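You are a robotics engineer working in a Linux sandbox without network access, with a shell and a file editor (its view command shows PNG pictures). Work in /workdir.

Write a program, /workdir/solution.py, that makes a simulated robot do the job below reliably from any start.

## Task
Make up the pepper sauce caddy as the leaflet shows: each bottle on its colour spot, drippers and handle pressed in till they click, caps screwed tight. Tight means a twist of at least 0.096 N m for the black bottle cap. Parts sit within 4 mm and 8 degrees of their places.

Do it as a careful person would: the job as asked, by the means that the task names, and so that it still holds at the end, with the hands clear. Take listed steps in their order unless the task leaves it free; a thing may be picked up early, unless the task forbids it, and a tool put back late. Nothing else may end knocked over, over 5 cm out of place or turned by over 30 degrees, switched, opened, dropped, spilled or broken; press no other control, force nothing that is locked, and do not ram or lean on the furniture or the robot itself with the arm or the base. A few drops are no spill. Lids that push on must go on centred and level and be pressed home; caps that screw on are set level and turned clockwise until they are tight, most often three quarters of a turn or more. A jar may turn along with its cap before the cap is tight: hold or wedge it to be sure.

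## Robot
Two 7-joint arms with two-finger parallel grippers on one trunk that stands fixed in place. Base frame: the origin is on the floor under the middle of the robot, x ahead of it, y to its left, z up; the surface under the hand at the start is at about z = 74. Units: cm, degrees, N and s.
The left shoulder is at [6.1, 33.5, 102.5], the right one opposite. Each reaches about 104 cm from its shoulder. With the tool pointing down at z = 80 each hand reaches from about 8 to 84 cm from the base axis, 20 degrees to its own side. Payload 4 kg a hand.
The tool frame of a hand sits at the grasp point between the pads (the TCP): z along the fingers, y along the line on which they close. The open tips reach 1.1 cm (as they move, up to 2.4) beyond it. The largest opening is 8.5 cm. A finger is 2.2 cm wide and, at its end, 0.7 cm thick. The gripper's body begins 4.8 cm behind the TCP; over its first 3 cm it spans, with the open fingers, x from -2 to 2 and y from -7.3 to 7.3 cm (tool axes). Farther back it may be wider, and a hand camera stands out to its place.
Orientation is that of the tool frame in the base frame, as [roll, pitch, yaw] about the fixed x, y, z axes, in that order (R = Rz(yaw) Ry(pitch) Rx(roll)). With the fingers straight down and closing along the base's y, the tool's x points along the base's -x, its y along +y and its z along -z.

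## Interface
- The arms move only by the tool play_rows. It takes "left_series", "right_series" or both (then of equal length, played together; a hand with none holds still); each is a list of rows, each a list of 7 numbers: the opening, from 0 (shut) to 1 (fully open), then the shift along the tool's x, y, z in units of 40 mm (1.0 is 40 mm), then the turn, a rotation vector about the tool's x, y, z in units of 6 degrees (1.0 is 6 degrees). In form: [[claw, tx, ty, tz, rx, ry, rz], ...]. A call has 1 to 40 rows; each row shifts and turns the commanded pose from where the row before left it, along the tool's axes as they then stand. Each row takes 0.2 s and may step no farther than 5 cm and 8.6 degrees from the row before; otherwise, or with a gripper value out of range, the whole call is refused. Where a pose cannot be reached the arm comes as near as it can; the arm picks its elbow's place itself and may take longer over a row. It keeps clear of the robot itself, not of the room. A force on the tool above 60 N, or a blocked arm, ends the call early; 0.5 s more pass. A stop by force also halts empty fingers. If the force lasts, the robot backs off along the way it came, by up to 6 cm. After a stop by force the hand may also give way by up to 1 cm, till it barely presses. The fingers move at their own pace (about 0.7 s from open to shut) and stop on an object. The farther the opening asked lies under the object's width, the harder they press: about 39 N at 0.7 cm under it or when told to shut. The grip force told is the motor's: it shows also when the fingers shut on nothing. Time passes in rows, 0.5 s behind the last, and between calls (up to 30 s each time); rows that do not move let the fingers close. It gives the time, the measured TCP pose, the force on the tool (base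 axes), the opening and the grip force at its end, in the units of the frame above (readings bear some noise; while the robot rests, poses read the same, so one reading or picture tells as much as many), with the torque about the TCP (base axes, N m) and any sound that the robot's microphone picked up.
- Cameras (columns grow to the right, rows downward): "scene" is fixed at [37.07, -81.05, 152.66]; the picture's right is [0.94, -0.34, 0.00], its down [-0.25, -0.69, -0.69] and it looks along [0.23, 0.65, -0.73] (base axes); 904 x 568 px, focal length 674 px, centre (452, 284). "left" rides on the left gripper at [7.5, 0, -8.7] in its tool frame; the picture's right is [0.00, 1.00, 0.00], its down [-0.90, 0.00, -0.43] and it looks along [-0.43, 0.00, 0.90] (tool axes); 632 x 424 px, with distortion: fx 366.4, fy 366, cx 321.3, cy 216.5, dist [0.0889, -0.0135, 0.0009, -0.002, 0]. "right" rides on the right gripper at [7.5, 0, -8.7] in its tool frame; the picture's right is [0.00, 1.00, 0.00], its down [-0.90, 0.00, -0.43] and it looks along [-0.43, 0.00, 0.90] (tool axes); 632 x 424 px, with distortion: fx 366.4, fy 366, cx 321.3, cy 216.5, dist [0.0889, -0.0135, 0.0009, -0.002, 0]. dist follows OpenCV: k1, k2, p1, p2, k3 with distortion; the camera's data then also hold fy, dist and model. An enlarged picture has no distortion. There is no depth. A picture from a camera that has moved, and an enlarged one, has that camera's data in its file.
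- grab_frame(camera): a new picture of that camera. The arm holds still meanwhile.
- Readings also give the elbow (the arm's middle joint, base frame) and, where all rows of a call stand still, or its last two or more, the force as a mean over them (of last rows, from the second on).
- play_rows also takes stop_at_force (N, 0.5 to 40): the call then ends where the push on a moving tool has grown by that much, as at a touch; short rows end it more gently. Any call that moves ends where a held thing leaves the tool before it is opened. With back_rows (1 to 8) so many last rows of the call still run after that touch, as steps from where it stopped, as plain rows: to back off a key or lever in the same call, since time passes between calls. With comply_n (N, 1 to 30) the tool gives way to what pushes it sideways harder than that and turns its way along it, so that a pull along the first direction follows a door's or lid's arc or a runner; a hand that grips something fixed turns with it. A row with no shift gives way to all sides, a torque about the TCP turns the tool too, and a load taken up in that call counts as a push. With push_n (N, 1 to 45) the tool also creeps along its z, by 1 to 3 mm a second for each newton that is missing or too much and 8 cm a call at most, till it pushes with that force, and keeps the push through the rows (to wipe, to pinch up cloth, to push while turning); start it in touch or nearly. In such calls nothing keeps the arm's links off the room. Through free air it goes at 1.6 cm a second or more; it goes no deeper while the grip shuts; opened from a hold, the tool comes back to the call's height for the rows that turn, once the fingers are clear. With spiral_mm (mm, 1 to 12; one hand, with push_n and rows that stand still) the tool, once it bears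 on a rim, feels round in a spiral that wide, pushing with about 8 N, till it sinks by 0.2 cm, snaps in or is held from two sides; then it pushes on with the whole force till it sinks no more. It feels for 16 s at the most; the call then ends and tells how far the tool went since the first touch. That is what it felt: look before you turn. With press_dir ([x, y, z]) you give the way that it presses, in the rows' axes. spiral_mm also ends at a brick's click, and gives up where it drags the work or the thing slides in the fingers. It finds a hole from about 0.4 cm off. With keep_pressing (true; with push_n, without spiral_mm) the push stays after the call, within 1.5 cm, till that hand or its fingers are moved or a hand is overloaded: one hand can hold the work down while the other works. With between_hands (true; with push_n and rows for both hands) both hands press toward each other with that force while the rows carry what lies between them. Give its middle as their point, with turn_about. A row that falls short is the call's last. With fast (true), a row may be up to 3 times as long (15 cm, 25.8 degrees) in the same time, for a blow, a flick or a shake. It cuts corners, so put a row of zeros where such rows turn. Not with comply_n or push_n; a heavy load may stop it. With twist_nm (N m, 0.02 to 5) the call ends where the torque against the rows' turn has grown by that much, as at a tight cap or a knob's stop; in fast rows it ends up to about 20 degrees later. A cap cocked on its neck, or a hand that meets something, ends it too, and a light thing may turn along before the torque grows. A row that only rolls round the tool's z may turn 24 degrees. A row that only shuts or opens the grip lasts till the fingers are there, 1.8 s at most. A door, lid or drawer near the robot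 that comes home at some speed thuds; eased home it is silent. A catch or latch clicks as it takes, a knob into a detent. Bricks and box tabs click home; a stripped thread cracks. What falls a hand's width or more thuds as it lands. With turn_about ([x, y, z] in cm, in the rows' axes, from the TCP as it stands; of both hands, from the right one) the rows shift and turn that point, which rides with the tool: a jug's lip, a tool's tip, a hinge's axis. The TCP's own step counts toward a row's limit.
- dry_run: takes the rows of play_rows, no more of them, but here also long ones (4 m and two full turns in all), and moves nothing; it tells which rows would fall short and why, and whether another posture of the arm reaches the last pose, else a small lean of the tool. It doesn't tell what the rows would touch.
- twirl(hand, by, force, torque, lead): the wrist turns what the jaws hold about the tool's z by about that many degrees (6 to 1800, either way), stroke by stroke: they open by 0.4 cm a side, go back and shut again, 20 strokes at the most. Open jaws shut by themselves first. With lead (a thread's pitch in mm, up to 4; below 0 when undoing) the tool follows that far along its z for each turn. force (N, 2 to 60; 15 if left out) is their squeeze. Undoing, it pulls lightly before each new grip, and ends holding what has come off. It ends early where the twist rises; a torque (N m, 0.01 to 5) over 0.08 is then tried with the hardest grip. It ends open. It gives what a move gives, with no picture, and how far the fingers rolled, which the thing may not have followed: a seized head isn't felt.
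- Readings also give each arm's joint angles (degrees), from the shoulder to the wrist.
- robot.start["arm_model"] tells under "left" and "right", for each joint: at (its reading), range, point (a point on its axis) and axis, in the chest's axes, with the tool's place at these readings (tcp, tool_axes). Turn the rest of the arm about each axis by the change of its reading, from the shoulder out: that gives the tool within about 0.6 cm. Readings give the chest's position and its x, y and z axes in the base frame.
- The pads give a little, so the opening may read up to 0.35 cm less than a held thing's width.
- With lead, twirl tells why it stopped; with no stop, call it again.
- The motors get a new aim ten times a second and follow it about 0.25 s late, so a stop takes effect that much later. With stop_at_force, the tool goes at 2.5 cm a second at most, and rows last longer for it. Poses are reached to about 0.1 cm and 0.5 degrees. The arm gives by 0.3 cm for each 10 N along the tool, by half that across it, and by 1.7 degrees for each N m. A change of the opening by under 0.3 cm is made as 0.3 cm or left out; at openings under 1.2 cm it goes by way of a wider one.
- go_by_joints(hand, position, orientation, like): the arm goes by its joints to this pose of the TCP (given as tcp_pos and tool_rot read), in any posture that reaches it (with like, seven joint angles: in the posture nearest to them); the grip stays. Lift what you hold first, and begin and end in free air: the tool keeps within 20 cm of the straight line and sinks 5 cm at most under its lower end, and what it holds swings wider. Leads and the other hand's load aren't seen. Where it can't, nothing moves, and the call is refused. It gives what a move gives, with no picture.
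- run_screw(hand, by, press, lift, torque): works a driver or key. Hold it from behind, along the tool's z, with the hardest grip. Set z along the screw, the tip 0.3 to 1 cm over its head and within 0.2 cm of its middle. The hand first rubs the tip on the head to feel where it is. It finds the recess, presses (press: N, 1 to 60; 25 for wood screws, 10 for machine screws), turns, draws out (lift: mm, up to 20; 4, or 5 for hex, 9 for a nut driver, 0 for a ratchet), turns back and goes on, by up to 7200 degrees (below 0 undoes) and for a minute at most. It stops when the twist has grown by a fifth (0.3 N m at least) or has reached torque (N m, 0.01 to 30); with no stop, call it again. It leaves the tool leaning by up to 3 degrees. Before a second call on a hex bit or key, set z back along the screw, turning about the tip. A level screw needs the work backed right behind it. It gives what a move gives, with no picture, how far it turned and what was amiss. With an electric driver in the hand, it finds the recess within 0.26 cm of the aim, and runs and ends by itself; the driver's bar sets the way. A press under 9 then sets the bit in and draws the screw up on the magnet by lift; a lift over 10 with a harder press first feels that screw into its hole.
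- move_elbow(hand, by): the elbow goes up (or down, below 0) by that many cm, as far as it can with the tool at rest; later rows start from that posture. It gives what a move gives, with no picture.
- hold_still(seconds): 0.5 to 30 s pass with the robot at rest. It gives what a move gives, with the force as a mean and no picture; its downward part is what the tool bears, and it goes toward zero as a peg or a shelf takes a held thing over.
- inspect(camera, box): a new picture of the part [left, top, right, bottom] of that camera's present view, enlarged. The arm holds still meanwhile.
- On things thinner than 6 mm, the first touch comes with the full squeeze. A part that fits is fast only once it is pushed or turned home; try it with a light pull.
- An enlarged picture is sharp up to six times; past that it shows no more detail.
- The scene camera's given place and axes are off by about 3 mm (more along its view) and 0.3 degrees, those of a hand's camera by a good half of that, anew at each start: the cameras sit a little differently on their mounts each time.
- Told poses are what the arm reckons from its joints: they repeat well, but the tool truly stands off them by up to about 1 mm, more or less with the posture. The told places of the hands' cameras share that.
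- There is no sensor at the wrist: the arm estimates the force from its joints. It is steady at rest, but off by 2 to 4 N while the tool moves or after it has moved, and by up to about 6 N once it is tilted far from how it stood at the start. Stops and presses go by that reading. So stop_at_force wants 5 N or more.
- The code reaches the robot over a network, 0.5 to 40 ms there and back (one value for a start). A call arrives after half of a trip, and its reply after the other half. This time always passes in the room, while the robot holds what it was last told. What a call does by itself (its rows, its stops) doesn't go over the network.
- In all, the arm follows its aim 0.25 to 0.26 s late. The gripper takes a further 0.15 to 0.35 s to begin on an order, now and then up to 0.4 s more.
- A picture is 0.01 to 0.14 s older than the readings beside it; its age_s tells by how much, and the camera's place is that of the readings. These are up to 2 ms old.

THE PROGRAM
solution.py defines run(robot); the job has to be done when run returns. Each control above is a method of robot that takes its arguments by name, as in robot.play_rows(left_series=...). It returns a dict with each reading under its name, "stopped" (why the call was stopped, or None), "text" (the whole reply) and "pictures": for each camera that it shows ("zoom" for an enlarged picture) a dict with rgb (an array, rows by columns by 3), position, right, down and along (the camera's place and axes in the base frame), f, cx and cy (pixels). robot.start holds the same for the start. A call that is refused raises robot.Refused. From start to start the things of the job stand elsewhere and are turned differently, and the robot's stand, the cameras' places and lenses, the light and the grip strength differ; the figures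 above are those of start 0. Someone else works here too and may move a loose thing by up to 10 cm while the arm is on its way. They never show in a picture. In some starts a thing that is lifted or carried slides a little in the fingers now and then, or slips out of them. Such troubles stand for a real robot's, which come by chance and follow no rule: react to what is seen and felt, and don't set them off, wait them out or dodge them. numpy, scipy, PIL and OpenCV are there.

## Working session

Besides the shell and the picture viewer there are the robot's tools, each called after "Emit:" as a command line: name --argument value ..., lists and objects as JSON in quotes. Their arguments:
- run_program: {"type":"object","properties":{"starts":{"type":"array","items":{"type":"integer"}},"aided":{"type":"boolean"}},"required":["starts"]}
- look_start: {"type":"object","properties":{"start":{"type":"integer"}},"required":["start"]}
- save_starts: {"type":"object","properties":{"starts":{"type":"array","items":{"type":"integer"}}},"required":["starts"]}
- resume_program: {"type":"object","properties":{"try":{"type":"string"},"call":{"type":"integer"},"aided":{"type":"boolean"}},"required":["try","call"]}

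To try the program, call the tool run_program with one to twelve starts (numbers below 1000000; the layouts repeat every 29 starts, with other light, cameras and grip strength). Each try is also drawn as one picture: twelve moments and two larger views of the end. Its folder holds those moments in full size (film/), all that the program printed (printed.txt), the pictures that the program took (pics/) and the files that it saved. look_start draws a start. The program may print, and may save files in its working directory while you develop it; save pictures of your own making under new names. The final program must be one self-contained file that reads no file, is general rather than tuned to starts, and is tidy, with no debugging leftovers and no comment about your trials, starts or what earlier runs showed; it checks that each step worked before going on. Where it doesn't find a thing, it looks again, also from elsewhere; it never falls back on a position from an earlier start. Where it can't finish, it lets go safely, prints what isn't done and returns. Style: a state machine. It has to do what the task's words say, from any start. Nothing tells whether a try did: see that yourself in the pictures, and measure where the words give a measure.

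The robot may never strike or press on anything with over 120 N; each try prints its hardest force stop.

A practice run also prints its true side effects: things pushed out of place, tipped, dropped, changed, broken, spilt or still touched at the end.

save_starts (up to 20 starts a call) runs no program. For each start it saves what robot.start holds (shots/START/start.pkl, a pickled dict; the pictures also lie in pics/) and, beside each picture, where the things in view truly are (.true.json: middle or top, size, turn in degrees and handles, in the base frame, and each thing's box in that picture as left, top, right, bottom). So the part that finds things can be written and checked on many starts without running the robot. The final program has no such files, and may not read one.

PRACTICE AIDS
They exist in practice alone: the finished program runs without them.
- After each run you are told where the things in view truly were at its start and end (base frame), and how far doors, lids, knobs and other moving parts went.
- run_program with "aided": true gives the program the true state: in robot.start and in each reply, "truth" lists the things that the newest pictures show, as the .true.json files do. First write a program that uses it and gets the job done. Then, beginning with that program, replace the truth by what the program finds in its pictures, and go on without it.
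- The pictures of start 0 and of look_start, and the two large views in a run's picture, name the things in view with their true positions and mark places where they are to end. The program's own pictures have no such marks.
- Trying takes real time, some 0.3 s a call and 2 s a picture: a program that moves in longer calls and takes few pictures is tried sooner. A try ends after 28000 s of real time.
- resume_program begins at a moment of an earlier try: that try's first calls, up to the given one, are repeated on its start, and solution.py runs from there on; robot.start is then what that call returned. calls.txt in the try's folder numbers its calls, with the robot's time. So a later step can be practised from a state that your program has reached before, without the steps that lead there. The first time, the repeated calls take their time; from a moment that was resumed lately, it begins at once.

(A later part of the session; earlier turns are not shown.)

```bash
cd /workdir && cat src/f_find.py src/f_lost.py
```

```text
# ----------------------------------------------------------------------------
# Finding things in wide pictures of the table
# ----------------------------------------------------------------------------

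# Colours as measured against the table's: log red / green, log blue / green, and the spread of each.
TINTS = {"grey": (0.39, 0.02, 0.12, 0.1), "cedar": (0.79, -0.32, 0.12, 0.14), "pine": (0.63, -0.36, 0.1, 0.14),
         "red": (1.45, -0.08, 0.36, 0.2), "brown": (0.68, -0.1, 0.2, 0.14), "yellow": (0.58, -1.4, 0.16, 0.55),
         "green": (-0.03, -0.75, 0.18, 0.32)}


def tones_of(view):
    """For each pixel, measured against the table: log red / green, log blue / green and log brightness."""
    top = lattice(np.arange(30, 85, 1.5), np.arange(-55, 55, 1.5), [TABLE])
    table = np.median(view.sample(view.project(top[view.sees(top)])[None])[0], 0)
    ratio = np.log((cv2.GaussianBlur(view.rgb, (0, 0), 0.8) + 4) / (table + 4))
    return ratio[..., 0] - ratio[..., 1], ratio[..., 2] - ratio[..., 1], ratio.mean(2)


def likeness(tones, look):
    """How well each pixel matches a look."""
    red, blue, light = tones
    if look == "solid":
        return np.clip(np.maximum((np.hypot(red, blue) - 0.1) / 0.15, (-0.7 - light) / 0.3), 0, 1)
    if look == "dark wood":
        return likeness(tones, "solid") * np.clip(np.maximum((-0.4 - light) / 0.5, (blue + 0.28) / 0.12), 0, 1)
    if look == "white":
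        return likeness(tones, "grey") * np.clip((light + 0.05) / 0.25, 0, 1)
    if look == "black":
        return np.maximum(likeness(tones, "grey") * np.clip(-light / 0.3, 0, 1), np.clip((-0.9 - light) / 0.3, 0, 1))
    a, b, da, db = TINTS[look]
    return np.exp(-(((red - a) / da) ** 2 + ((blue - b) / db) ** 2) ** 2 / 6)


class Survey:
    """Searches several views for a kind's marks; what has been found is left out of later searches."""

    STEP = 0.4
    XS, YS = np.arange(24, 100, STEP), np.arange(-64, 64, STEP)

    def __init__(self, views):
        self.views = [view.seen_from(np.eye(4)) for view in views]
        self.tones = [tones_of(view) for view in views]
        self.unexplained = [np.ones(view.rgb.shape[:2], np.uint8) for view in views]
        for view, mask in zip(views, self.unexplained):
            for shape, pose, _ in view.blockers:
                self.blank(view, mask, shape, pose)

    @staticmethod
    def blank(view, mask, shape, pose):
        for cloud in shape.clouds(5):
            hull = cv2.convexHull(np.rint(view.project(apply(pose, cloud))).astype(np.int32))
            cv2.fillConvexPoly(mask, hull, 0)
            cv2.polylines(mask, [hull], True, 0, 5)

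    def explain(self, thing):
        for view, mask in zip(self.views, self.unexplained):
            self.blank(view, mask, thing.kind.shape, thing.pose)
            view.blockers.append((thing.kind.shape, thing.pose, 0.1))

    def evidence(self, look, height):
        """A map of how well the views agree on that look at that height over the table."""
        points = np.stack(np.broadcast_arrays(self.XS[:, None], self.YS, TABLE + height), -1)
        name, maps = "solid" if look == "clear" else look, []
        for view, tones, mask in zip(self.views, self.tones, self.unexplained):
            pixels = view.project(points).astype(np.float32)
            maps.append([cv2.remap(image, pixels, None, cv2.INTER_LINEAR) for image in (likeness(tones, name), mask)])
        values, seen = np.moveaxis(maps, 1, 0)
        if name != "solid":
            return (values * seen).sum(0) / (seen.sum(0) + 0.3)
        hull = np.where(seen.any(0), np.where(seen, values, 1).min(0), 0.3)
        return 1 - hull if look == "clear" else hull

    def places(self, kind, count):
        """The best few places for a kind by its marks, as (score, pose)."""
        maps = [self.evidence(look, points[0, 2]).astype(np.float32) for look, points in kind.marks]
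        yaws = np.arange(0, kind.period or 1, 4.0 if kind.radius > 5 else 10.0)
        best, best_yaw = np.zeros((2, len(self.XS), len(self.YS)))
        for yaw in yaws:
            score = 1.0
            for evidence, (look, points) in zip(maps, kind.marks):
                cells = np.rint(apply(turn(z=yaw), points)[:, :2] / self.STEP).astype(int)
                half = np.abs(cells).max()
                kernel = np.zeros((2 * half + 1,) * 2, np.float32)
                np.add.at(kernel, tuple((cells + half).T), 1 / len(cells))
                share = cv2.filter2D(evidence, -1, kernel, borderType=cv2.BORDER_REPLICATE)
                score = score * (share ** 2 if look == "clear" else share)
            best, best_yaw = np.maximum(best, score), np.where(score > best, yaw, best_yaw)
        smooth, found = cv2.GaussianBlur(best, (0, 0), 0.8), []
        for _ in range(count):
            i, j = np.unravel_index(smooth.argmax(), smooth.shape)
            found.append((float(best[i, j]), shift(self.XS[i], self.YS[j], TABLE) @ turn(z=best_yaw[i, j])))
            cv2.circle(smooth, (int(j), int(i)), int(min(kind.radius + 0.8, 4) / self.STEP), 0, -1)
        return found

    def refine(self, kind, pose):
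        """Fits a kind's edges near a pose on the table; gives the support and the pose."""
        def pose_of(n):
            return pose @ shift(n[0], n[1]) @ turn(z=n[2])
        spread = [0.3, 0.3, min(8.0, 25 / kind.radius) if kind.period else 1e-3]
        numbers, support, _ = fit_edges(self.views, kind.shape, pose_of, spread, 0.06)
        return support, pose_of(numbers)

    def find(self, kind):
        """The pose of the likeliest thing of this kind that is not yet explained, if there is one."""
        places = self.places(kind, 3)
        turns = (0, -25, 25) if kind.period == 90 else (0, 180) if kind is RACK else (0,)
        fits = [(score, *self.refine(kind, pose @ turn(z=by))) for score, pose in places for by in turns
                if score >= max(0.2, 0.6 * places[0][0])]
        _, support, pose = max(fits, key=lambda fit: fit[0] * fit[1], default=(0, 0, None))
        return pose if support > 0.3 else None

    def spots(self, caddy):
        """Where each colour's spot lies in the caddy."""
        cells = [np.array([x, y, FLOOR]) for x, y in mirrored(CELL, CELL)]
        match = np.zeros((len(cells), len(COLOURS)))
        for (i, cell), (j, colour) in itertools.product(enumerate(cells), enumerate(COLOURS)):
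            points = apply(caddy.pose, cell + circle(0.5, 0.15))
            values = [view.sample(view.project(points)[None], likeness(tones, colour))[0][view.sees(points)]
                      for view, tones in zip(self.views, self.tones)]
            match[i, j] = np.concatenate(values + [[0]]).mean()
        order = max(itertools.permutations(range(len(cells))), key=lambda o: match[o, range(len(o))].sum())
        if np.sort(match[order, range(len(order))])[1] < 0.3:
            raise Trouble("the colour spots are not plain to see")
        return {colour: cells[i] for colour, i in zip(COLOURS, order)}


class Lookout(Survey):
    """Searches for a part that has fallen and may lie in any way, on the table or on the known things."""

    LEVELS = np.arange(0.2, 6.5, 0.4)
    TILTS = ((0, 0), (25, 0), (-25, 0), (0, 22), (0, -22))

    def __init__(self, views, known, look):
        super().__init__(views)
        self.known, self.open = known, [mask.copy() for mask in self.unexplained]
        for thing in known:
            self.explain(thing)
            if thing.kind.height > self.LEVELS[-1]:
                for view, mask in zip(views, self.open):
                    self.blank(view, mask, thing.kind.shape, thing.pose)
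        self.known_edges = []
        self.fields = [self.field_of(view, likeness(tones, look), mask)
                       for view, tones, mask in zip(self.views, self.tones, self.unexplained)]

    @staticmethod
    def agreement(edges, directions):
        """How well edges, given as vectors at twice their normal's angle, run along directions in a picture."""
        du, dv = unit(directions).T
        return edges[..., 0] * (dv * dv - du * du) - edges[..., 1] * 2 * du * dv

    @staticmethod
    def nearness(points, near, within=35):
        return 1 / (1 + (norm(points[..., :2] - near[:2]) / within) ** 2)

    def field_of(self, view, alike, unexplained):
        """For each pixel: the nearby edges that no known thing accounts for, how far it has the part's look,
        and how far that is unexplained. Also notes how plainly the edges of the known things show."""
        smooth = cv2.GaussianBlur(view.rgb, (0, 0), 0.8)
        layers = np.dstack([smooth, 60 * cv2.GaussianBlur(alike, (0, 0), 1.2)])
        dy, dx = np.array(np.gradient(layers, axis=(0, 1))) * 120 / (60 + smooth.mean(2, keepdims=True))
        doubled = np.stack([(dx * dx - dy * dy).sum(2), 2 * (dx * dy).sum(2)], -1)
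        edges = (doubled / (norm(doubled)[..., None] + 8.0 ** 2)).astype(np.float32)
        dashes = []
        for thing in self.known:
            shape, eye = thing.kind.shape, apply(inverse(thing.pose), view.eye)
            points, tangents = shape.edges(eye)
            ends = points[:, None] + tangents[:, None] * [[-0.6], [0.6]] * shape.spacing
            dashes.append(apply(thing.pose, ends[~shape.hides(points, eye)]))
        dashes = np.vstack(dashes)
        ends = view.project(dashes)
        across = unit(ends[:, 1] - ends[:, 0])[:, ::-1] * [1, -1]
        beside = view.sample(ends.mean(1) + np.arange(-2, 3)[:, None, None] * across, edges)
        seen = view.inside(ends).all(1)
        self.known_edges.append((dashes.mean(1)[seen], self.agreement(beside, ends[:, 1] - ends[:, 0]).max(0)[seen]))
        cv2.polylines(edges, np.rint(ends).astype(np.int32), False, 0, 3)
        blur = 0.35 * view.focal[0] / max(20, view.eye[2] - TABLE)
        nearby = 0.7 * blur * cv2.GaussianBlur(edges, (0, 0), blur)
        return np.dstack([nearby, alike, alike * unexplained]).astype(np.float32)

    def cover(self, kind, pose):
        """How well the known edges that a part in this pose would hide, away from its own, are hidden indeed."""
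        back, showing = inverse(pose), []
        for view, (points, plainness) in zip(self.views, self.known_edges):
            eye = apply(back, view.eye)
            own, behind = kind.shape.edges(eye)[0], kind.shape.hides(apply(back, points), eye, -0.1)
            own = view.project(apply(pose, own[~kind.shape.hides(own, eye)]))
            showing.extend(plainness[behind][norm(view.project(points[behind])[:, None] - own).min(1) > 3.5])
        return (1 - np.maximum(np.array(showing) - 0.1, 0).sum() / (len(showing) + 12)) ** 2

    def likely_spots(self, near, count):
        """Places that have the part's look in all views, the unexplained and the near ones first."""
        spots, merits = lattice(self.XS[::2], self.YS[::2], [TABLE]), []
        for height in (0.8, 2.5):
            pixels = [view.project(spots + height * Z).reshape(len(self.XS[::2]), -1, 2) for view in self.views]
            seen = np.array([view.sample(at, mask) * view.inside(at)
                             for view, at, mask in zip(self.views, pixels, self.open)], bool)
            looks = np.array([view.sample(at, field[..., 2:]) for view, at, field in zip(self.views, pixels, self.fields)])
            merits.append(looks[..., 0].min(0, where=seen, initial=1) * (seen.sum(0) > 1)
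                          * (0.3 + looks[..., 1].max(0, where=seen, initial=0)))
        return spots[np.argsort(-np.max(merits, 0).ravel() * self.nearness(spots, near, 12))[:count]]

    def ground(self):
        """A map of how high the known things are, as far as a part could lie on them."""
        heights = np.zeros((len(self.XS), len(self.YS)))
        for thing in self.known:
            i, j = np.nonzero(np.hypot(self.XS[:, None] - thing.pose[0, 3], self.YS - thing.pose[1, 3])
                              < thing.kind.radius)
            points = np.stack(np.broadcast_arrays(self.XS[i, None], self.YS[j, None], TABLE + self.LEVELS), -1)
            inside = thing.kind.shape.distance(apply(inverse(thing.pose), points)) < 0
            heights[i, j] = np.maximum(heights[i, j], (inside * (self.LEVELS + 0.2)).max(1))
        return heights

    def match(self, kind, pose, shifts):
        """How well the pictures bear out a part's edges and its look in a pose, for each of some shifts of it."""
        sums, counts, count = np.zeros((3, len(shifts))), np.zeros((2, len(shifts))), 40
        for view, field, is_open in zip(self.views, self.fields, self.open):
            eye = apply(inverse(pose), view.eye - shifts[0])
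            points, tangents = kind.shape.edges(eye)
            shown = np.flatnonzero(~kind.shape.hides(points, eye))
            shown = shown[np.linspace(0, len(shown) - 1, count).astype(int)]
            pixels = view.project(shifts[:, None] + apply(pose, np.vstack([points[shown], kind.body])))
            ahead = view.project(shifts[0] + apply(pose, points[shown] + 0.1 * tangents[shown]))
            seen = view.sample(pixels, is_open) * view.inside(pixels)
            values = view.sample(pixels, field) * seen[..., None]
            along = np.clip(self.agreement(values[:, :count], ahead - pixels[0, :count]), -0.3, 1)
            sums += [along.sum(1), *values[:, count:, 2:].sum(1).T]
            counts += [seen[:, :count].sum(1), seen[:, count:].sum(1)]
        edges, look, fresh = sums / (counts[[0, 1, 1]] + [[count], [2], [2]])
        return np.array([edges, look ** 2 * (1 + fresh) / 2])

    def guesses(self, kind, near, count):
        """The likeliest few poses, from dropping the part in many attitudes onto many spots."""
        spots, ground, found = self.likely_spots(near, 450), self.ground(), []
        for rest, tilt in itertools.product([np.eye(4)] + [rest.pose for rest in kind.rests], self.TILTS):
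            for yaw in np.arange(0, 360, min(30, 70 / norm(kind.outline - kind.middle).max())):
                pose = frame(rotation=(turn(z=yaw) @ turn(*tilt) @ rest)[:3, :3]) @ shift(*-kind.body[0])
                under = apply(pose, kind.skin)
                cells = np.rint((spots[:, None, :2] + under[:, :2] - (self.XS[0], self.YS[0])) / self.STEP)
                i, j = np.moveaxis(np.clip(cells, 0, np.array(ground.shape) - 1).astype(int), -1, 0)
                shifts = spots + np.outer((ground[i, j] - under[:, 2]).max(1), Z)
                scores = self.match(kind, pose, shifts).prod(0) * self.nearness(spots, near)
                for _ in range(2):
                    best = scores.argmax()
                    found.append((scores[best], shift(*shifts[best]) @ pose))
                    scores[norm(shifts - shifts[best]) < 4] = 0
        found = sorted(found, key=lambda pair: -pair[0])[:10 * count]
        return [pose for _, pose in sorted(found, key=lambda pair: -pair[0] * self.cover(kind, pair[1]))[:count]]

    def rate(self, kind, pose, near, spread, is_likely=False):
        """Fits a part's edges near a pose, with the doubt in level axes; gives a score and the pose.

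        In a slot or seat most of its edges fall on known ones, so there the support alone may speak for it."""
        middle = shift(*apply(pose, kind.middle))

        def pose_of(n):
            return middle @ nudge(n) @ inverse(middle) @ pose
        numbers, support, _ = fit_edges(self.views, kind.shape, pose_of, spread, 0.06)
        found = pose_of(numbers)
        edges, look = self.match(kind, found, np.zeros((1, 3)))[:, 0]
        score = look * max(support * edges, is_likely * 2 * (support - 0.42))
        return score * self.cover(kind, found) * self.nearness(middle[:3, 3], near), found

    def locate(self, part, likely):
        """The pose of a part, if it is in sight: one of the likely ones, upright on the table, or fallen."""
        kind, near = part.kind, part.middle
        fits = [self.rate(kind, pose, near, [0.3, 0.3, 0.15, 1.5, 1.5, 2], True) for pose in likely]
        standing = self.find(kind) if kind.marks else None
        if standing is not None:
            fits.append(self.rate(kind, standing, near, [0.1, 0.1, 0.001, 0.001, 0.001, 2]))
        fallen = [self.rate(kind, pose, near, [0.35, 0.35, 0.25, 6, 6, 5]) for pose in self.guesses(kind, near, 16)]
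        fallen += [self.rate(kind, best_of(fallen) @ change, near, [0.2, 0.2, 0.15, 4, 4, 3])
                   for change in (np.eye(4), kind.flip, turn(z=15), turn(z=-15))]
        score, pose = max(fits + [(0.8 * score, pose) for score, pose in fallen], key=lambda fit: fit[0])
        return pose if score > 0.03 else None
```

```bash
cd /workdir && cat src/g_plan.py
```

```text
# ----------------------------------------------------------------------------
# Grips and ways that keep clear of the things on the table
# ----------------------------------------------------------------------------

STANDOFF = 6.0          # the hand looks at a thing from this far behind its grip
SPARE = 2.0             # the fingers open this much wider than a thing to take it
LET_GO = 1.4            # and this much to leave it
EASY_REACH = 63.0       # level distance from a shoulder up to which the hand can stand upright


def gaps(points, things, most):
    """How far each point is from the nearest thing, or most if that is less."""
    found = np.full(points.shape[:-1], most, float)
    for thing in things:
        pose, kind = thing.pose, thing.kind
        local = (points - pose[:3, 3]) @ pose[:3, :3]
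        near = (norm(local[..., :2]) < kind.radius + found) & (local[..., 2] < kind.height + found)
        if near.any():
            found[near] = np.minimum(found[near], kind.shape.distance(local[near]))
    return found


def hand_gaps(pose, width, things):
    """How far the hand is from the things, and how far over the table."""
    balls = hand_balls(round(width, 1))
    points, radii = apply(pose, balls[:, :3]), balls[:, 3]
    return (gaps(points, things, radii + 4) - radii).min(), (points[:, 2] - radii).min() - TABLE


def hand_clearance(pose, width, things):
    """The gap round a hand that may come as near to the table as it likes, short of touching it."""
    gap, height = hand_gaps(pose, width, things)
    return gap if height > 0.12 else 0.0


def part_clearance(kind, pose, things):
    return gaps(apply(pose, kind.skin), things, 4).min()


def clearance(arm, pose, things):
    """The smallest gap round a hand and its load in a pose."""
    room = min(hand_gaps(pose, max(arm.width, arm.opening), things))
    if not arm.held:
        return room
    kind, load = arm.held.kind, pose @ arm.held.local
    return min(room, part_clearance(kind, load, things), apply(load, kind.outline)[:, 2].min() - TABLE)


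def crowding(gap):
    return np.inf if gap < 0.12 else (max(0.0, 1.5 - gap) / 0.7) ** 2


def headroom(arm, goal, things):
    """The tool's height at which it passes over the loose things near its way, even if they were moved."""
    way = np.linspace(arm.aim[:2, 3], goal[:2, 3], 20)
    tops = [thing.kind.height for thing in things if thing.carrier is None and thing.kind.grips
            and norm(way - thing.pose[:2, 3]).min() < 18]
    hanging = finger_tip(arm.opening)
    if arm.held:
        hanging = goal[2, 3] - apply(goal @ arm.held.local, arm.held.kind.outline)[:, 2].min()
    return TABLE + max(tops, default=0) + 1.0 + hanging


def across(arm, start, end, step, spin):
    """The straight way; where the wrist would come straight on it, the hand stands upright half way."""
    way = np.array(line(start, end, 1.0, spin))
    if arm.posture(way)[3].min() > 20:
        return line(start, end, step, spin)
    middle = shift(*way[len(way) // 2, :3, 3]) @ upright(split(way[len(way) // 2])[1])
    return line(start, middle, step, spin / 2) + line(middle, end, step, spin / 2)


def route(arm, goal, things):
    """The lowest clear way to a pose: up, across and down; up and down at a slant only where it has to be."""
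    def clear(path, needed):
        return all(clearance(arm, pose, things) >= needed for pose in path)

    def above(pose, height, asides):
        needed = min(clearance(arm, pose, things), 1) - 0.3
        tops = (arm.within_reach(shift(*aside[:2], height - pose[2, 3]) @ pose) for aside in asides)
        return next((top for top in tops if clear([top], 2.2) and clear(line(pose, top, 1.5), needed)), None)

    start, step, spin = arm.aim, 3.0 if arm.held else 4.0, arm.spin_to(goal)
    at_ends = min(clearance(arm, start, things), clearance(arm, goal, things), 1)
    if apart(start, goal) < 1.5 and abs(spin) < 10 and clear(line(start, goal, 1.0), at_ends - 0.3):
        return line(start, goal, step)
    lowest = max(start[2, 3], goal[2, 3])
    if apart(start, goal) > 8:
        lowest = max(lowest, headroom(arm, goal, things))
    for asides in ([0 * Z], [0 * Z, *circle(8, 0, 8)]):
        for height in np.arange(lowest, TABLE + 42, 1.5):
            up, over = above(start, height, asides), above(goal, height, asides)
            if up is not None and over is not None and clear(across(arm, up, over, 2.0, spin), 2.2):
                return line(start, up, step) + [up] + across(arm, up, over, step, spin) + [over] + line(over, goal, step)
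    raise Blocked(f"no clear way for the {arm.side} hand")


class Grasp:
    """A way to take a thing: the tool's poses from the look to the grip, and from there until it is free."""

    def __init__(self, arm, thing, grip):
        self.arm, self.thing, self.grip, self.width = arm, thing, grip.pose, grip.width

    def is_like(self, other):
        off = inverse(self.grip) @ other.grip
        return (self.arm is other.arm and self.thing is other.thing
                and norm(off[:3, 3]) < 1.5 and norm(rotation_vector(off)) < 9)

    def ways(self):
        thing = self.thing
        if thing.kind is SHORT and thing.carrier:
            return self.under_the_handle()
        at = thing.pose @ self.grip
        way_out = [shift(z=3.0) @ at] if thing.stands() else [shift(z=1.5) @ at, shift(z=1.5) @ at @ shift(z=-4.0)]
        return [at @ shift(z=-STANDOFF), at], way_out

    def under_the_handle(self):
        """The short divider stands so near the handle that the hand has to lean away from that."""
        rack = self.thing.carrier.pose
        plate = inverse(rack) @ self.thing.pose
        plate = shift(plate[0, 3], 0, RACK_FLOOR) @ turn(z=180 * round(heading(plate) / 180))

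        def leaning(angle, about, lift=0.0):
            return rack @ shift(z=about + lift) @ turn(x=angle) @ shift(z=-about) @ plate @ self.grip

        return ([leaning(20, 3.2) @ shift(z=-STANDOFF), leaning(20, 3.2), leaning(7.5, 1.0)],
                [leaning(10, 1.0, 0.5), leaning(16, 1.0, 1.0), leaning(22, 1.0, 1.8), leaning(22, 1.0, 4.0)])

    def slant(self, pose):
        """The cost of the hand's lean while the thing is in that pose."""
        return (lean(pose @ self.grip) / (11 if self.thing.kind is CAP else 21)) ** 2

    def strain(self):
        thing, (way_in, way_out) = self.thing, self.ways()
        camera_over_short_end = thing.kind is SHORT and thing.stands() and self.grip[0, 3] * self.grip[0, 0] > 0
        return (max(self.arm.strain(pose) for pose in way_in + way_out) + self.slant(thing.pose)
                + 4 * camera_over_short_end)

    def crowding(self, things):
        thing, (way_in, way_out) = self.thing, self.ways()
        others = [other for other in things if other is not thing]
        poses = [pose for a, b in zip(way_in, way_in[1:]) for pose in line(a, b, 2.0)] + way_in[:1]
        gap = min([hand_clearance(pose, self.width + SPARE, others) for pose in poses]
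                  + [hand_clearance(pose, self.width, others) for pose in way_in[-1:] + way_out])
        rising = np.outer(np.arange(0, 14, 1.5), Z)[:, None] + apply(way_out[-1] @ inverse(self.grip), thing.kind.skin)
        if crowding(gap) == np.inf or not thing.stands() and gaps(rising, others, 1).min() < 0.9:
            return np.inf
        eye, sight = (way_in[0] @ self.arm.camera)[:3, 3], apply(thing.pose, thing.kind.outline)
        hidden = np.any([other.kind.shape.hides(apply(inverse(other.pose), sight), apply(inverse(other.pose), eye))
                         for other in others if other is not thing.carrier and apart(other.pose, thing.pose) < 20]
                        + [np.zeros(len(sight), bool)], 0)
        return crowding(gap) + 6 * hidden.mean()


def reach_cost(distance):
    return (np.maximum(0, np.abs(distance - 52) - 4) / 5) ** 2


def places(kind, attitude, spots, things):
    """A part's poses on each spot of the table, turned every way, and the room that it has there."""
    corners = apply(attitude, kind.outline)
    patch = lattice(*np.linspace(corners.min(0), corners.max(0), 7).T[:2], [1.0])
    frames = np.array([[shift(*spot)] for spot in spots]) @ [turn(z=yaw) for yaw in range(0, 360, 30)]
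    frames = frames.reshape(-1, 4, 4)
    points = frames[:, None, :3, 3] + patch @ frames[:, :3, :3].transpose(0, 2, 1)
    return frames @ attitude, gaps(points, things, 8).min(1)


def places_for_caddy(caddy, arms, things):
    """Seats on the table, and costs that are low where it is clear and both hands reach with ease."""
    seats, room = places(CADDY, np.eye(4), lattice(range(36, 68, 2), range(-16, 17, 2), [TABLE]), things)
    far = norm(seats[:, None, :2, 3] - [arm.shoulder[:2] for arm in arms]).max(1)
    costs = reach_cost(far) + norm(seats[:, :3, 3] - caddy.pose[:3, 3]) / 20 + (np.maximum(0, 3 - room) / 1.2) ** 2
    return seats, np.where((far < EASY_REACH - 1) & (room > 1.2), costs, np.inf)


def places_for_part(part, rest, levers, arms, things, tried):
    """Seats on the table for a part to stand, or to lie as rest says, and their costs.

    It should be easy to take from there, if lying by one of the levers, and it should not be left as it was before."""
    spots = lattice(range(36, 76, 3), range(-45, 46, 3), [TABLE])
    seats, room = places(part.kind, rest.pose if rest else np.eye(4), spots, things)
    far = norm(seats[:, None, :2, 3] - [arm.shoulder[:2] for arm in arms]).min(1)
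    costs = reach_cost(far)
    if rest:
        costs = costs / 4 + np.min([arm.strain(seats @ lever.pose) for arm, lever in levers], 0, initial=np.inf)
    costs += norm(seats[:, :3, 3] - part.pose[:3, 3]) / 20 + (np.maximum(0, 8 - room) / 2.5) ** 2
    for pose in tried:
        costs += 8 * (norm(seats[:, :3, 3] - pose[:3, 3]) < 10) * (seats[:, :3, 2] @ pose[:3, 2] > 0.95)
    return seats, np.where(room > 2, costs, np.inf)


def cheapest(options, first_cost, further_cost):
    """The option with the least sum of two costs, and that sum; the dearer cost is reckoned only where needed."""
    best, least = None, np.inf
    for cost, option in sorted(((first_cost(o), o) for o in options), key=lambda pair: pair[0]):
        if cost >= least:
            break
        cost += further_cost(option)
        if cost < least:
            best, least = option, cost
    return best, least


def viewpoint(arm, target, pose, distance):
    """The tool's pose, turned as given, from which its camera looks at a point from that far."""
    camera = pose @ arm.camera
    return shift(*np.array(target) - distance * camera[:3, 2] - camera[:3, 3]) @ pose


def lookouts(arms, point, things):
    """Hands and poses from which a place on the table is seen, over the fingers and from different sides."""
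    def cost(arm, pose):
        if arm.strain(pose) == np.inf:
            return np.inf
        eye = (pose @ arm.camera)[:3, 3]
        hidden = [t.kind.shape.hides(apply(inverse(t.pose), point + circle(3, 0.5)), apply(inverse(t.pose), eye))
                  for t in things]
        return (arm.strain(pose) + crowding(clearance(arm, pose, things) - 2) + 4 * np.any(hidden, 0).mean()
                + norm(eye - point) / 10 + 5 * (arm is not arms[0]))

    options = [(arm, viewpoint(arm, point + 5 * (pose @ arm.camera)[:3, 1], pose, distance))
               for arm in arms for yaw in range(0, 360, 20) for distance in (36, 44, 52)
               for pose in ([turn(z=yaw) @ frame(rotation=arm.aim[:3, :3])] if arm.held else
                            [upright(yaw, pitch) for pitch in range(-15, 46, 15)])]
    costs = np.array([cost(*option) for option in options])
    sights = unit(np.array([(pose @ arm.camera)[:3, 3] for arm, pose in options]) - point)
    for _ in range(8):
        best = costs.argmin()
        if costs[best] < np.inf:
            yield options[best]
        unlike = norm(sights - sights[best])
        costs += np.where(unlike < 0.15, np.inf, 6 * np.exp(-(unlike / 0.4) ** 2))


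def plan_drag(part, arms, things):
    """The arm, the pose of its shut fingers on top of a part, and the shift that brings the part into the open."""
    kind, skin = part.kind, apply(part.pose, part.kind.skin)
    body = apply(part.pose, kind.body)

    def merit(way):
        passing = gaps(np.linspace(0, way, 9)[:, None] + skin + 0.2 * Z, things, 4).min(1)
        room = gaps((skin + way) * [1, 1, 0] + (TABLE + 0.2) * Z, things, 4).min()
        far = min(norm((part.middle + way - arm.shoulder)[:2]) for arm in arms)
        scraping = max(0, min(passing[0], 0.3) - passing.min() - 0.2)
        rolling = 0 if kind.period == 180 else norm(np.cross(way, part.pose[:3, 2]))
        moved = Thing(kind, shift(*way) @ part.pose)
        _, taking = cheapest([Grasp(arm, moved, grip) for grip in moved.grips() for arm in arms],
                             Grasp.strain, lambda grasp: grasp.crowding(things))
        return room - 10 * scraping - (norm(way) + abs(far - 52)) / 8 - rolling / 2 - min(taking, 40) / 4

    way = max((way for length in (4, 7, 10) for way in circle(length, 0, 16)), key=merit)

    def strain(option):
        arm, pose = option
        return (max(arm.strain(pose), arm.strain(shift(*way) @ pose)) + (lean(pose) / 21) ** 2
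                + norm(apply(pose, finger_tip(1.1) * Z)[:2] - body.mean(0)[:2]))

    def crowded(option):
        return crowding(min(hand_clearance(shift(*by) @ option[1], 1.1, things) for by in (0 * Z, way / 2, way, 4 * Z)))

    best, _ = cheapest([(arm, shift(*point[:2], skin[:, 2].max()) @ upright(yaw, pitch) @ shift(z=-finger_tip(1.1)))
                        for arm in arms for point in body for yaw in range(0, 360, 30) for pitch in (0, -20, 20, 35)],
                       strain, crowded)
    if best is None:
        raise Trouble(f"the {kind.name} lies out of reach")
    return (*best, way)
```

```bash
cd /workdir && sed -n 1,350p src/h_job.py
```

```text
# ----------------------------------------------------------------------------
# The job as a state machine
# ----------------------------------------------------------------------------

# Views of the table for the left hand (mirrored for the right): x, y, the tool's yaw and pitch, distance.
SIDE_VIEWS = ((58, 30, 40, 0, 48), (72, 30, 180, 36, 46), (52, 40, -70, 0, 42))
MIDDLE_VIEWS = ((76, -4, 150, 40, 46), (60, 2, 20, 0, 48))
PARKED = SIDE_VIEWS[-1]
VIEW_CHANGES = ((0, 0, 0, 0, 0), (-6, 8, -25, 0, 2), (-3, -8, 20, 0, -4))
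# Where a part bears on the rim, the next tries go aside by these steps: toward the camera, across, and turned.
ASIDE = ((0, 0, 0), (0, 0, 0), (1, 0, 0), (-1, 0, 0), (0, 1, 0), (0, -1, 0), (0, 0, 1), (0, 0, -1),
         (2, 0, 0), (-2, 0, 0), (1, 1, 0), (-1, -1, 0), (1, -1, 0), (-1, 1, 0))
TIGHT, FIRM = 0.17, 0.27    # N m: a twist that proves a cap tight though the reading is rough, and the most to use
PATIENCE = 14               # troubles and detours for one step


class Missing(Trouble):
    def __init__(self, thing):
        super().__init__(f"the {thing.kind.name} is not where it was")
        self.thing = thing


class Step:
    """One part to be put into its seat on a base or, without a base, onto a free place of the table.

    Heights over the seat: at entry the two meet, from gap above that the hand aims, and at slack the part
    counts as in. A step that is given its part is a detour, which only makes that part fit to be taken;
    it may leave the part lying, as rest says."""

    def __init__(self, name, kind, base=None, seat=None, entry=0.0, gap=2.5, slack=0.35, part=None, rest=None):
        self.name, self.kind, self.base, self.seat = name, kind, base, seat
        self.entry, self.gap, self.slack = entry, gap, slack
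        self.part, self.is_detour = part, part is not None
        self.rest, self.misses = rest, 0


class Job:
    """Each state is a method that returns the next one; a Trouble leads to the state recover."""

    def __init__(self, robot):
        self.arms = [Arm(robot, side) for side in ("right", "left")]
        self.arm = self.arms[-1]
        self.first_views = [arm.calibrate() for arm in self.arms]
        self.things, self.steps, self.undone, self.lost = [], [], [], []
        self.failed_grasps, self.tried_seats = [], []
        self.grasp = self.seat = None
        self.has_aimed = False
        self.troubles = self.searches = self.clicks = self.rounds = 0

    def run(self):
        state = self.survey
        while state:
            try:
                state = state()
            except Trouble as trouble:
                state = self.recover(trouble)

    # Helpers: what is where

    @property
    def step(self):
        return self.steps[0]

    @property
    def rack(self):
        return self.all_of(RACK)[0]

    def all_of(self, kind):
        return [thing for thing in self.things if thing.kind is kind]

    def obstacles(self, *but):
        return [thing for thing in self.things if not isinstance(thing.carrier, Arm) and thing not in but]

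    def seat_pose(self):
        return self.step.base.pose @ self.seat if self.step.base else self.seat

    def tool_over_seat(self, height):
        return shift(z=height) @ self.seat_pose() @ inverse(self.step.part.local)

    def has_clicked(self):
        return self.grasp.arm.clicks > self.clicks

    def height_left(self):
        """How far the highest point of the part's foot is over its seat."""
        part = self.step.part
        return (apply(part.pose, part.kind.foot) - apply(self.seat_pose(), part.kind.foot))[:, 2].max()

    def hover_height(self, seat):
        """How high over its seat the part is clear of all things, whichever way it is a little off."""
        step = self.step
        if not step.base:
            return step.gap
        height = 13.0 if step.kind is HANDLE and not step.is_detour else step.entry + step.gap
        while height < 16 and part_clearance(step.kind, shift(z=height) @ seat, self.obstacles(step.part)) < 1.4:
            height += 0.5
        return height

    # Helpers: moving

    def travel(self, arm, goal):
        path = route(arm, goal, self.obstacles())
        if not arm.can_follow(path):
            raise Blocked(f"the way is out of the {arm.side} arm's reach")
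        arm.go(path)

    def take_post(self, arm, post):
        x, y, yaw, pitch, distance = post
        pose = viewpoint(arm, (x, arm.outward * y, TABLE), upright(arm.outward * yaw, pitch), distance)
        if arm.joints[1] < 0:
            arm.unwind(pose)
        self.travel(arm, pose)

    def use(self, arm):
        if arm is not self.arm:
            self.take_post(self.arm, PARKED)
            self.arm = arm

    def descend(self, slowly_from, beyond):
        """Lowers the part till it touches, but no farther than that beyond its seat."""
        start, left = self.arm.aim, self.height_left()
        near, end = (shift(z=-way) @ start for way in (max(0.0, left - slowly_from), left + beyond))
        self.arm.follow(line(start, near, 0.35) + line(near, end, 0.1), stop_at_force=9)

    def let_go(self):
        """Leaves the part in its seat."""
        self.step.part.put(self.seat_pose(), self.step.base)
        self.arm.held = None
        self.arm.set_opening(self.grasp.width + LET_GO)

    # Helpers: looking

    def look_round(self, change):
        """Pictures of the whole table from both hands."""
        views = []
        for arm, posts in zip(self.arms, (SIDE_VIEWS, MIDDLE_VIEWS[::-1] + SIDE_VIEWS[1::-1] + SIDE_VIEWS[2:])):
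            if self.things:
                self.use(arm)
            for post in posts:
                self.take_post(arm, np.add(post, change) if post != PARKED else post)
                views.append(arm.look())
        return views

    def sight(self, thing, spread, points=None):
        """Looks closely at a thing; gives the support and its pose. spread is the doubt in level axes."""
        arm, pose = self.arm, thing.pose
        if points is None:
            points = thing.kind.outline
        view = arm.look(np.vstack([apply(pose, points) + aside for aside in circle(2.5 * spread[0], 0, 4)]))
        view.blockers += [(other.kind.shape, other.pose, 0.05) for other in self.obstacles(thing)
                          if apart(other.pose, pose) < 25]
        axes = pose if thing.stands() else shift(*thing.middle)

        def fit(change):
            def pose_of(n):
                return axes @ change @ nudge(n) @ inverse(axes) @ pose
            numbers, support, _ = fit_edges([view], thing.kind.shape, pose_of, spread)
            return support, pose_of(numbers)

        fits = [fit(np.eye(4))]
        if fits[0][0] < 0.65:
            changes = [shift(*aside) for aside in circle(2.5 * spread[0], 0, 6)]
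            changes += [turn(z=times * spread[5]) for times in (-3, 3, -6, 6) if thing.kind.period]
            fits += [(support - 0.05, found) for support, found in map(fit, changes)]
        if thing.kind in DIVIDERS and thing.carrier is None:
            fits.append(fit(inverse(axes) @ best_of(fits) @ thing.kind.flip @ inverse(pose) @ axes))
        return max(fits, key=lambda pair: pair[0])

    def view_of_load(self):
        """A picture of the held part, with all poses in the tool's frame."""
        arm, part = self.arm, self.arm.held
        view = arm.look(np.vstack([apply(part.pose, part.kind.outline) + aside for aside in circle(0.7, 0, 4)]))
        view.blockers = view.blockers[:1] + [(other.kind.shape, other.pose, 0.05) for other in self.obstacles()
                                             if apart(other.pose, part.pose) < 15]
        return view.seen_from(arm.pose)

    def sight_load(self, widely=True):
        """Looks how the held part sits in the fingers, in which it may have slid or swung by its weight.

        The handle's posts are faint against the caddy, so it is looked at from several heights on the way down."""
        arm, part = self.arm, self.arm.held
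        views, pads = [self.view_of_load()], shift(z=finger_tip(arm.width) - 0.7)
        twist = {0: 0.01, 90: 2.0}.get(part.kind.period, 0.4)

        def fit(local, wide=1, roll=0.4, doubt=0.0):
            def local_of(n):
                return pads @ nudge([*n[:5], 0]) @ inverse(pads) @ local @ turn(z=n[5])
            spread = [0.12 * wide, 0.07, 0.1 * wide, roll, 1.2 * wide, twist]
            numbers, support, _ = fit_edges(views, part.kind.shape, local_of, spread)
            return support - 0.01 * (wide - 1) - doubt, local_of(numbers)

        fits = [fit(part.local)]
        if widely and part.kind is HANDLE and not self.step.is_detour:
            for _ in range(2):
                arm.move(shift(z=-2.5) @ arm.aim)
                views.append(self.view_of_load())
            fits = [fit(part.local @ shift(z=BAR) @ turn(x=roll) @ shift(z=-BAR), wide, 0.8)
                    for roll in np.arange(-9, 10, 1.5) for wide in (1, 3)]
        elif widely:
            down = -arm.pose[2, :3]
            lever = np.cross(apply(part.local, part.kind.middle) - pads[:3, 3], down)[1]
            swings = np.sign(lever) * np.arange(0, 20 if abs(lever) > 1 else 1, 4)
            fits += [fit(shift(*drop * down) @ pads @ turn(y=swing) @ inverse(pads) @ part.local, doubt=0.04)
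                     for drop in (0, 0.4, 0.8, 1.2) for swing in swings]
        if widely:
            fits += [fit(best_of(fits), wide) for wide in (4, 9)]
        return fit(best_of(fits))

    def measure_load(self, widely=True):
        support, local = self.sight_load(widely)
        if support < 0.4:
            raise Trouble(f"the {self.arm.held.kind.name} is not plain to see in the fingers")
        self.arm.held.local = local

    def measure_base(self):
        """Looks where the seat is now; a bottle with its dripper in is told by the dripper."""
        step = self.step
        target, points = step.base, None
        if step.kind is CAP:
            target, = [thing for thing in self.all_of(DRIPPER) if thing.carrier is step.base]
        if step.kind is DRIPPER:
            points = np.vstack([circle(1.6, MOUTH), circle(1.6, COLLAR)])
        support, pose = self.sight(target, [0.15, 0.15, 0.06, 0.01, 0.01, 1.0], points)
        if support < 0.5:
            support, pose = self.sight(target, [0.6, 0.6, 0.06, 0.01, 0.01, 4.0], points)
        if support < 0.45:
            raise Missing(step.base.carrier or step.base)
        step.base.put(pose if target is step.base else pose @ inverse(target.local), step.base.carrier)

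    # Helpers: choosing

    def levers(self):
        """The hands and grips that can turn the part further up from how the step lays it."""
        step, homes = self.step, self.rack.pose @ IN_RACK[HANDLE] @ HANDLE.turns
        return [(arm, lever) for arm in self.arms for lever in (step.rest.levers if step.rest else ())
                if step.kind is not HANDLE or arm.strain(homes @ lever.pose).min() < np.inf]

    def seats(self):
        """The poses in which the step may leave its part, and their costs."""
        step, others = self.step, self.obstacles(self.step.part)
        if step.base:
            return step.base.pose @ step.seat @ step.kind.turns, np.zeros(len(step.kind.turns))
        if step.kind is CADDY:
            return places_for_caddy(step.part, self.arms, others)
        return places_for_part(step.part, step.rest, self.levers(), self.arms, others, self.tried_seats)

    def choose(self, grasps, is_held=False):
        """Chooses among grasps, and how the part is to be left. Tells whether any will do."""
        step, choice, (seats, costs) = self.step, {}, self.seats()
        hover = shift(z=self.hover_height(seats[0]))

        @functools.cache
        def onward_cost(i):
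            grasps = [Grasp(arm, Thing(step.kind, seats[i]), lever) for arm, lever in self.levers()]
            return cheapest(grasps, lambda grasp: grasp.arm.strain(seats[i] @ grasp.grip) / 2,
                            lambda grasp: grasp.crowding(self.obstacles(step.part)))[1]

        def first_cost(grasp):
            arm = grasp.arm
            change = 1.0 if arm is not self.arm else abs(arm.spin_to(grasp.ways()[0][0])) / 500
            return (grasp.strain() + change + apart(grasp.thing.pose, seats[costs.argmin()]) / 30
                    + 10 * sum(grasp.is_like(other) for other in self.failed_grasps))

        def further_cost(grasp):
            arm, cost = grasp.arm, 0 if is_held else grasp.crowding(self.obstacles())
            turned = min(step.kind.turns if step.rest else [np.eye(4)], key=lambda t: (seats[0] @ t @ grasp.grip)[2, 2])
            tools, others = seats @ (turned @ grasp.grip), self.obstacles(grasp.thing, step.base)
            if cost == np.inf or tools[0, 2, 2] > -0.4:
                return np.inf
            strains = (costs + np.maximum(arm.strain(tools), arm.strain(hover @ tools))
                       + abs(arm.posture(tools)[4] - arm.posture(grasp.thing.pose @ grasp.grip)[4]) / 500)

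            def crowded(i):
                poses = tools[i], hover @ tools[i], tools[i] @ shift(z=-STANDOFF)
                here = crowding(min(hand_clearance(pose, grasp.width + LET_GO, others) for pose in poses)) / 2
                return here + onward_cost(i) if step.rest and here < np.inf else here

            best, more = cheapest(np.argsort(strains)[np.unique(np.geomspace(1, len(seats), 48).round()).astype(int) - 1],
                                  strains.__getitem__, crowded)
            choice[grasp] = seats[best or 0] @ turned
            return cost + more + grasp.slant(choice[grasp])

        grasp, _ = cheapest(grasps, (lambda _: 0) if is_held else first_cost, further_cost)
        if grasp:
            self.grasp, step.part = grasp, grasp.thing
            self.seat = inverse(step.base.pose) @ choice[grasp] if step.base else choice[grasp]
        return grasp is not None

    def grasps_of(self, parts):
        return [Grasp(arm, part, grip) for part in parts for grip in part.grips() for arm in self.arms]

    def plan_detour(self, part, grasps, is_held=False):
        """Puts a step first that sets a part down to be taken afresh: as it stood at first if that can be done,
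        else as little fallen as can be."""
        detours = [Step("set down", part.kind, part=part, rest=rest) for rest in (None, *part.kind.rests)]
        if part.kind is HANDLE:
            detours[0] = Step("put back", HANDLE, self.rack, IN_RACK[HANDLE], 2.0, 1.5, 0.6, part)
        for detour in detours:
            self.steps.insert(0, detour)
            if self.choose(grasps, is_held):
                return True
            self.steps.pop(0)
        return False

    # States: the plain course of the job

    def survey(self):
        """Finds all things and lists the steps of the leaflet."""
        survey, things = Survey(self.first_views + self.look_round(VIEW_CHANGES[self.troubles % 3])), []
        self.first_views = []
        for kind in [LEAFLET, CADDY, RACK, STRIP, *list(BOTTLES.values())[::-1]] + [CAP] * 4 + [DRIPPER] * 4:
            pose = survey.find(kind)
            if pose is None:
                raise Trouble(f"no {kind.name} in sight")
            found = [Thing(kind, pose)]
            if kind is RACK:
                found += [Thing(part, home, found[0]) for part, home in IN_RACK.items()]
            for thing in found:
                survey.explain(thing)
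            things += found
        caddy = things[1]
        spots, floor = survey.spots(caddy), shift(z=FLOOR)
        self.things, self.troubles = things, 0
        bottles = [self.all_of(BOTTLES[colour])[0] for colour in COLOURS]
        if max(norm(caddy.pose[:2, 3] - arm.shoulder[:2]) for arm in self.arms) > EASY_REACH:
            self.steps.append(Step("caddy brought nearer", CADDY))
        self.steps += [Step("long divider", LONG, caddy, floor, RIM - FLOOR, 2.0),
                       Step("short divider", SHORT, caddy, floor @ turn(z=90), RIM - FLOOR, 2.0)]
        self.steps += [Step(colour + " bottle", BOTTLES[colour], caddy, shift(*spots[colour]), RIM - FLOOR, 2.0)
                       for colour in COLOURS]
        self.steps += [Step("dripper of the " + bottle.kind.name, DRIPPER, bottle, shift(z=MOUTH - PLUG),
                            PLUG, 3.0, 0.45) for bottle in bottles]
        self.steps += [Step("cap of the " + bottle.kind.name, CAP, bottle, shift(z=COLLAR + 0.1), 2.4, 4.5, 1.8)
                       for bottle in bottles]
        self.steps.append(Step("handle", HANDLE, caddy, floor, SOCKET_TOP - FLOOR, 1.0, 0.6))
        return self.plan

    def plan(self):
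        """Chooses the part, the hand and the grip; a part that has fallen or is hard to take is set down first."""
        if not self.steps:
            return self.finish
        step, self.has_aimed = self.step, False
        parts = [t for t in self.all_of(step.kind) if t.carrier is None or t.carrier.kind is RACK]
        step.part = parts[0]
        if self.choose(self.grasps_of([part for part in parts if part.stands()])):
            return self.approach
        self.troubles += 1
        for part in parts if self.troubles <= PATIENCE else ():
            grasps = [grasp for grasp in self.grasps_of([part])
```

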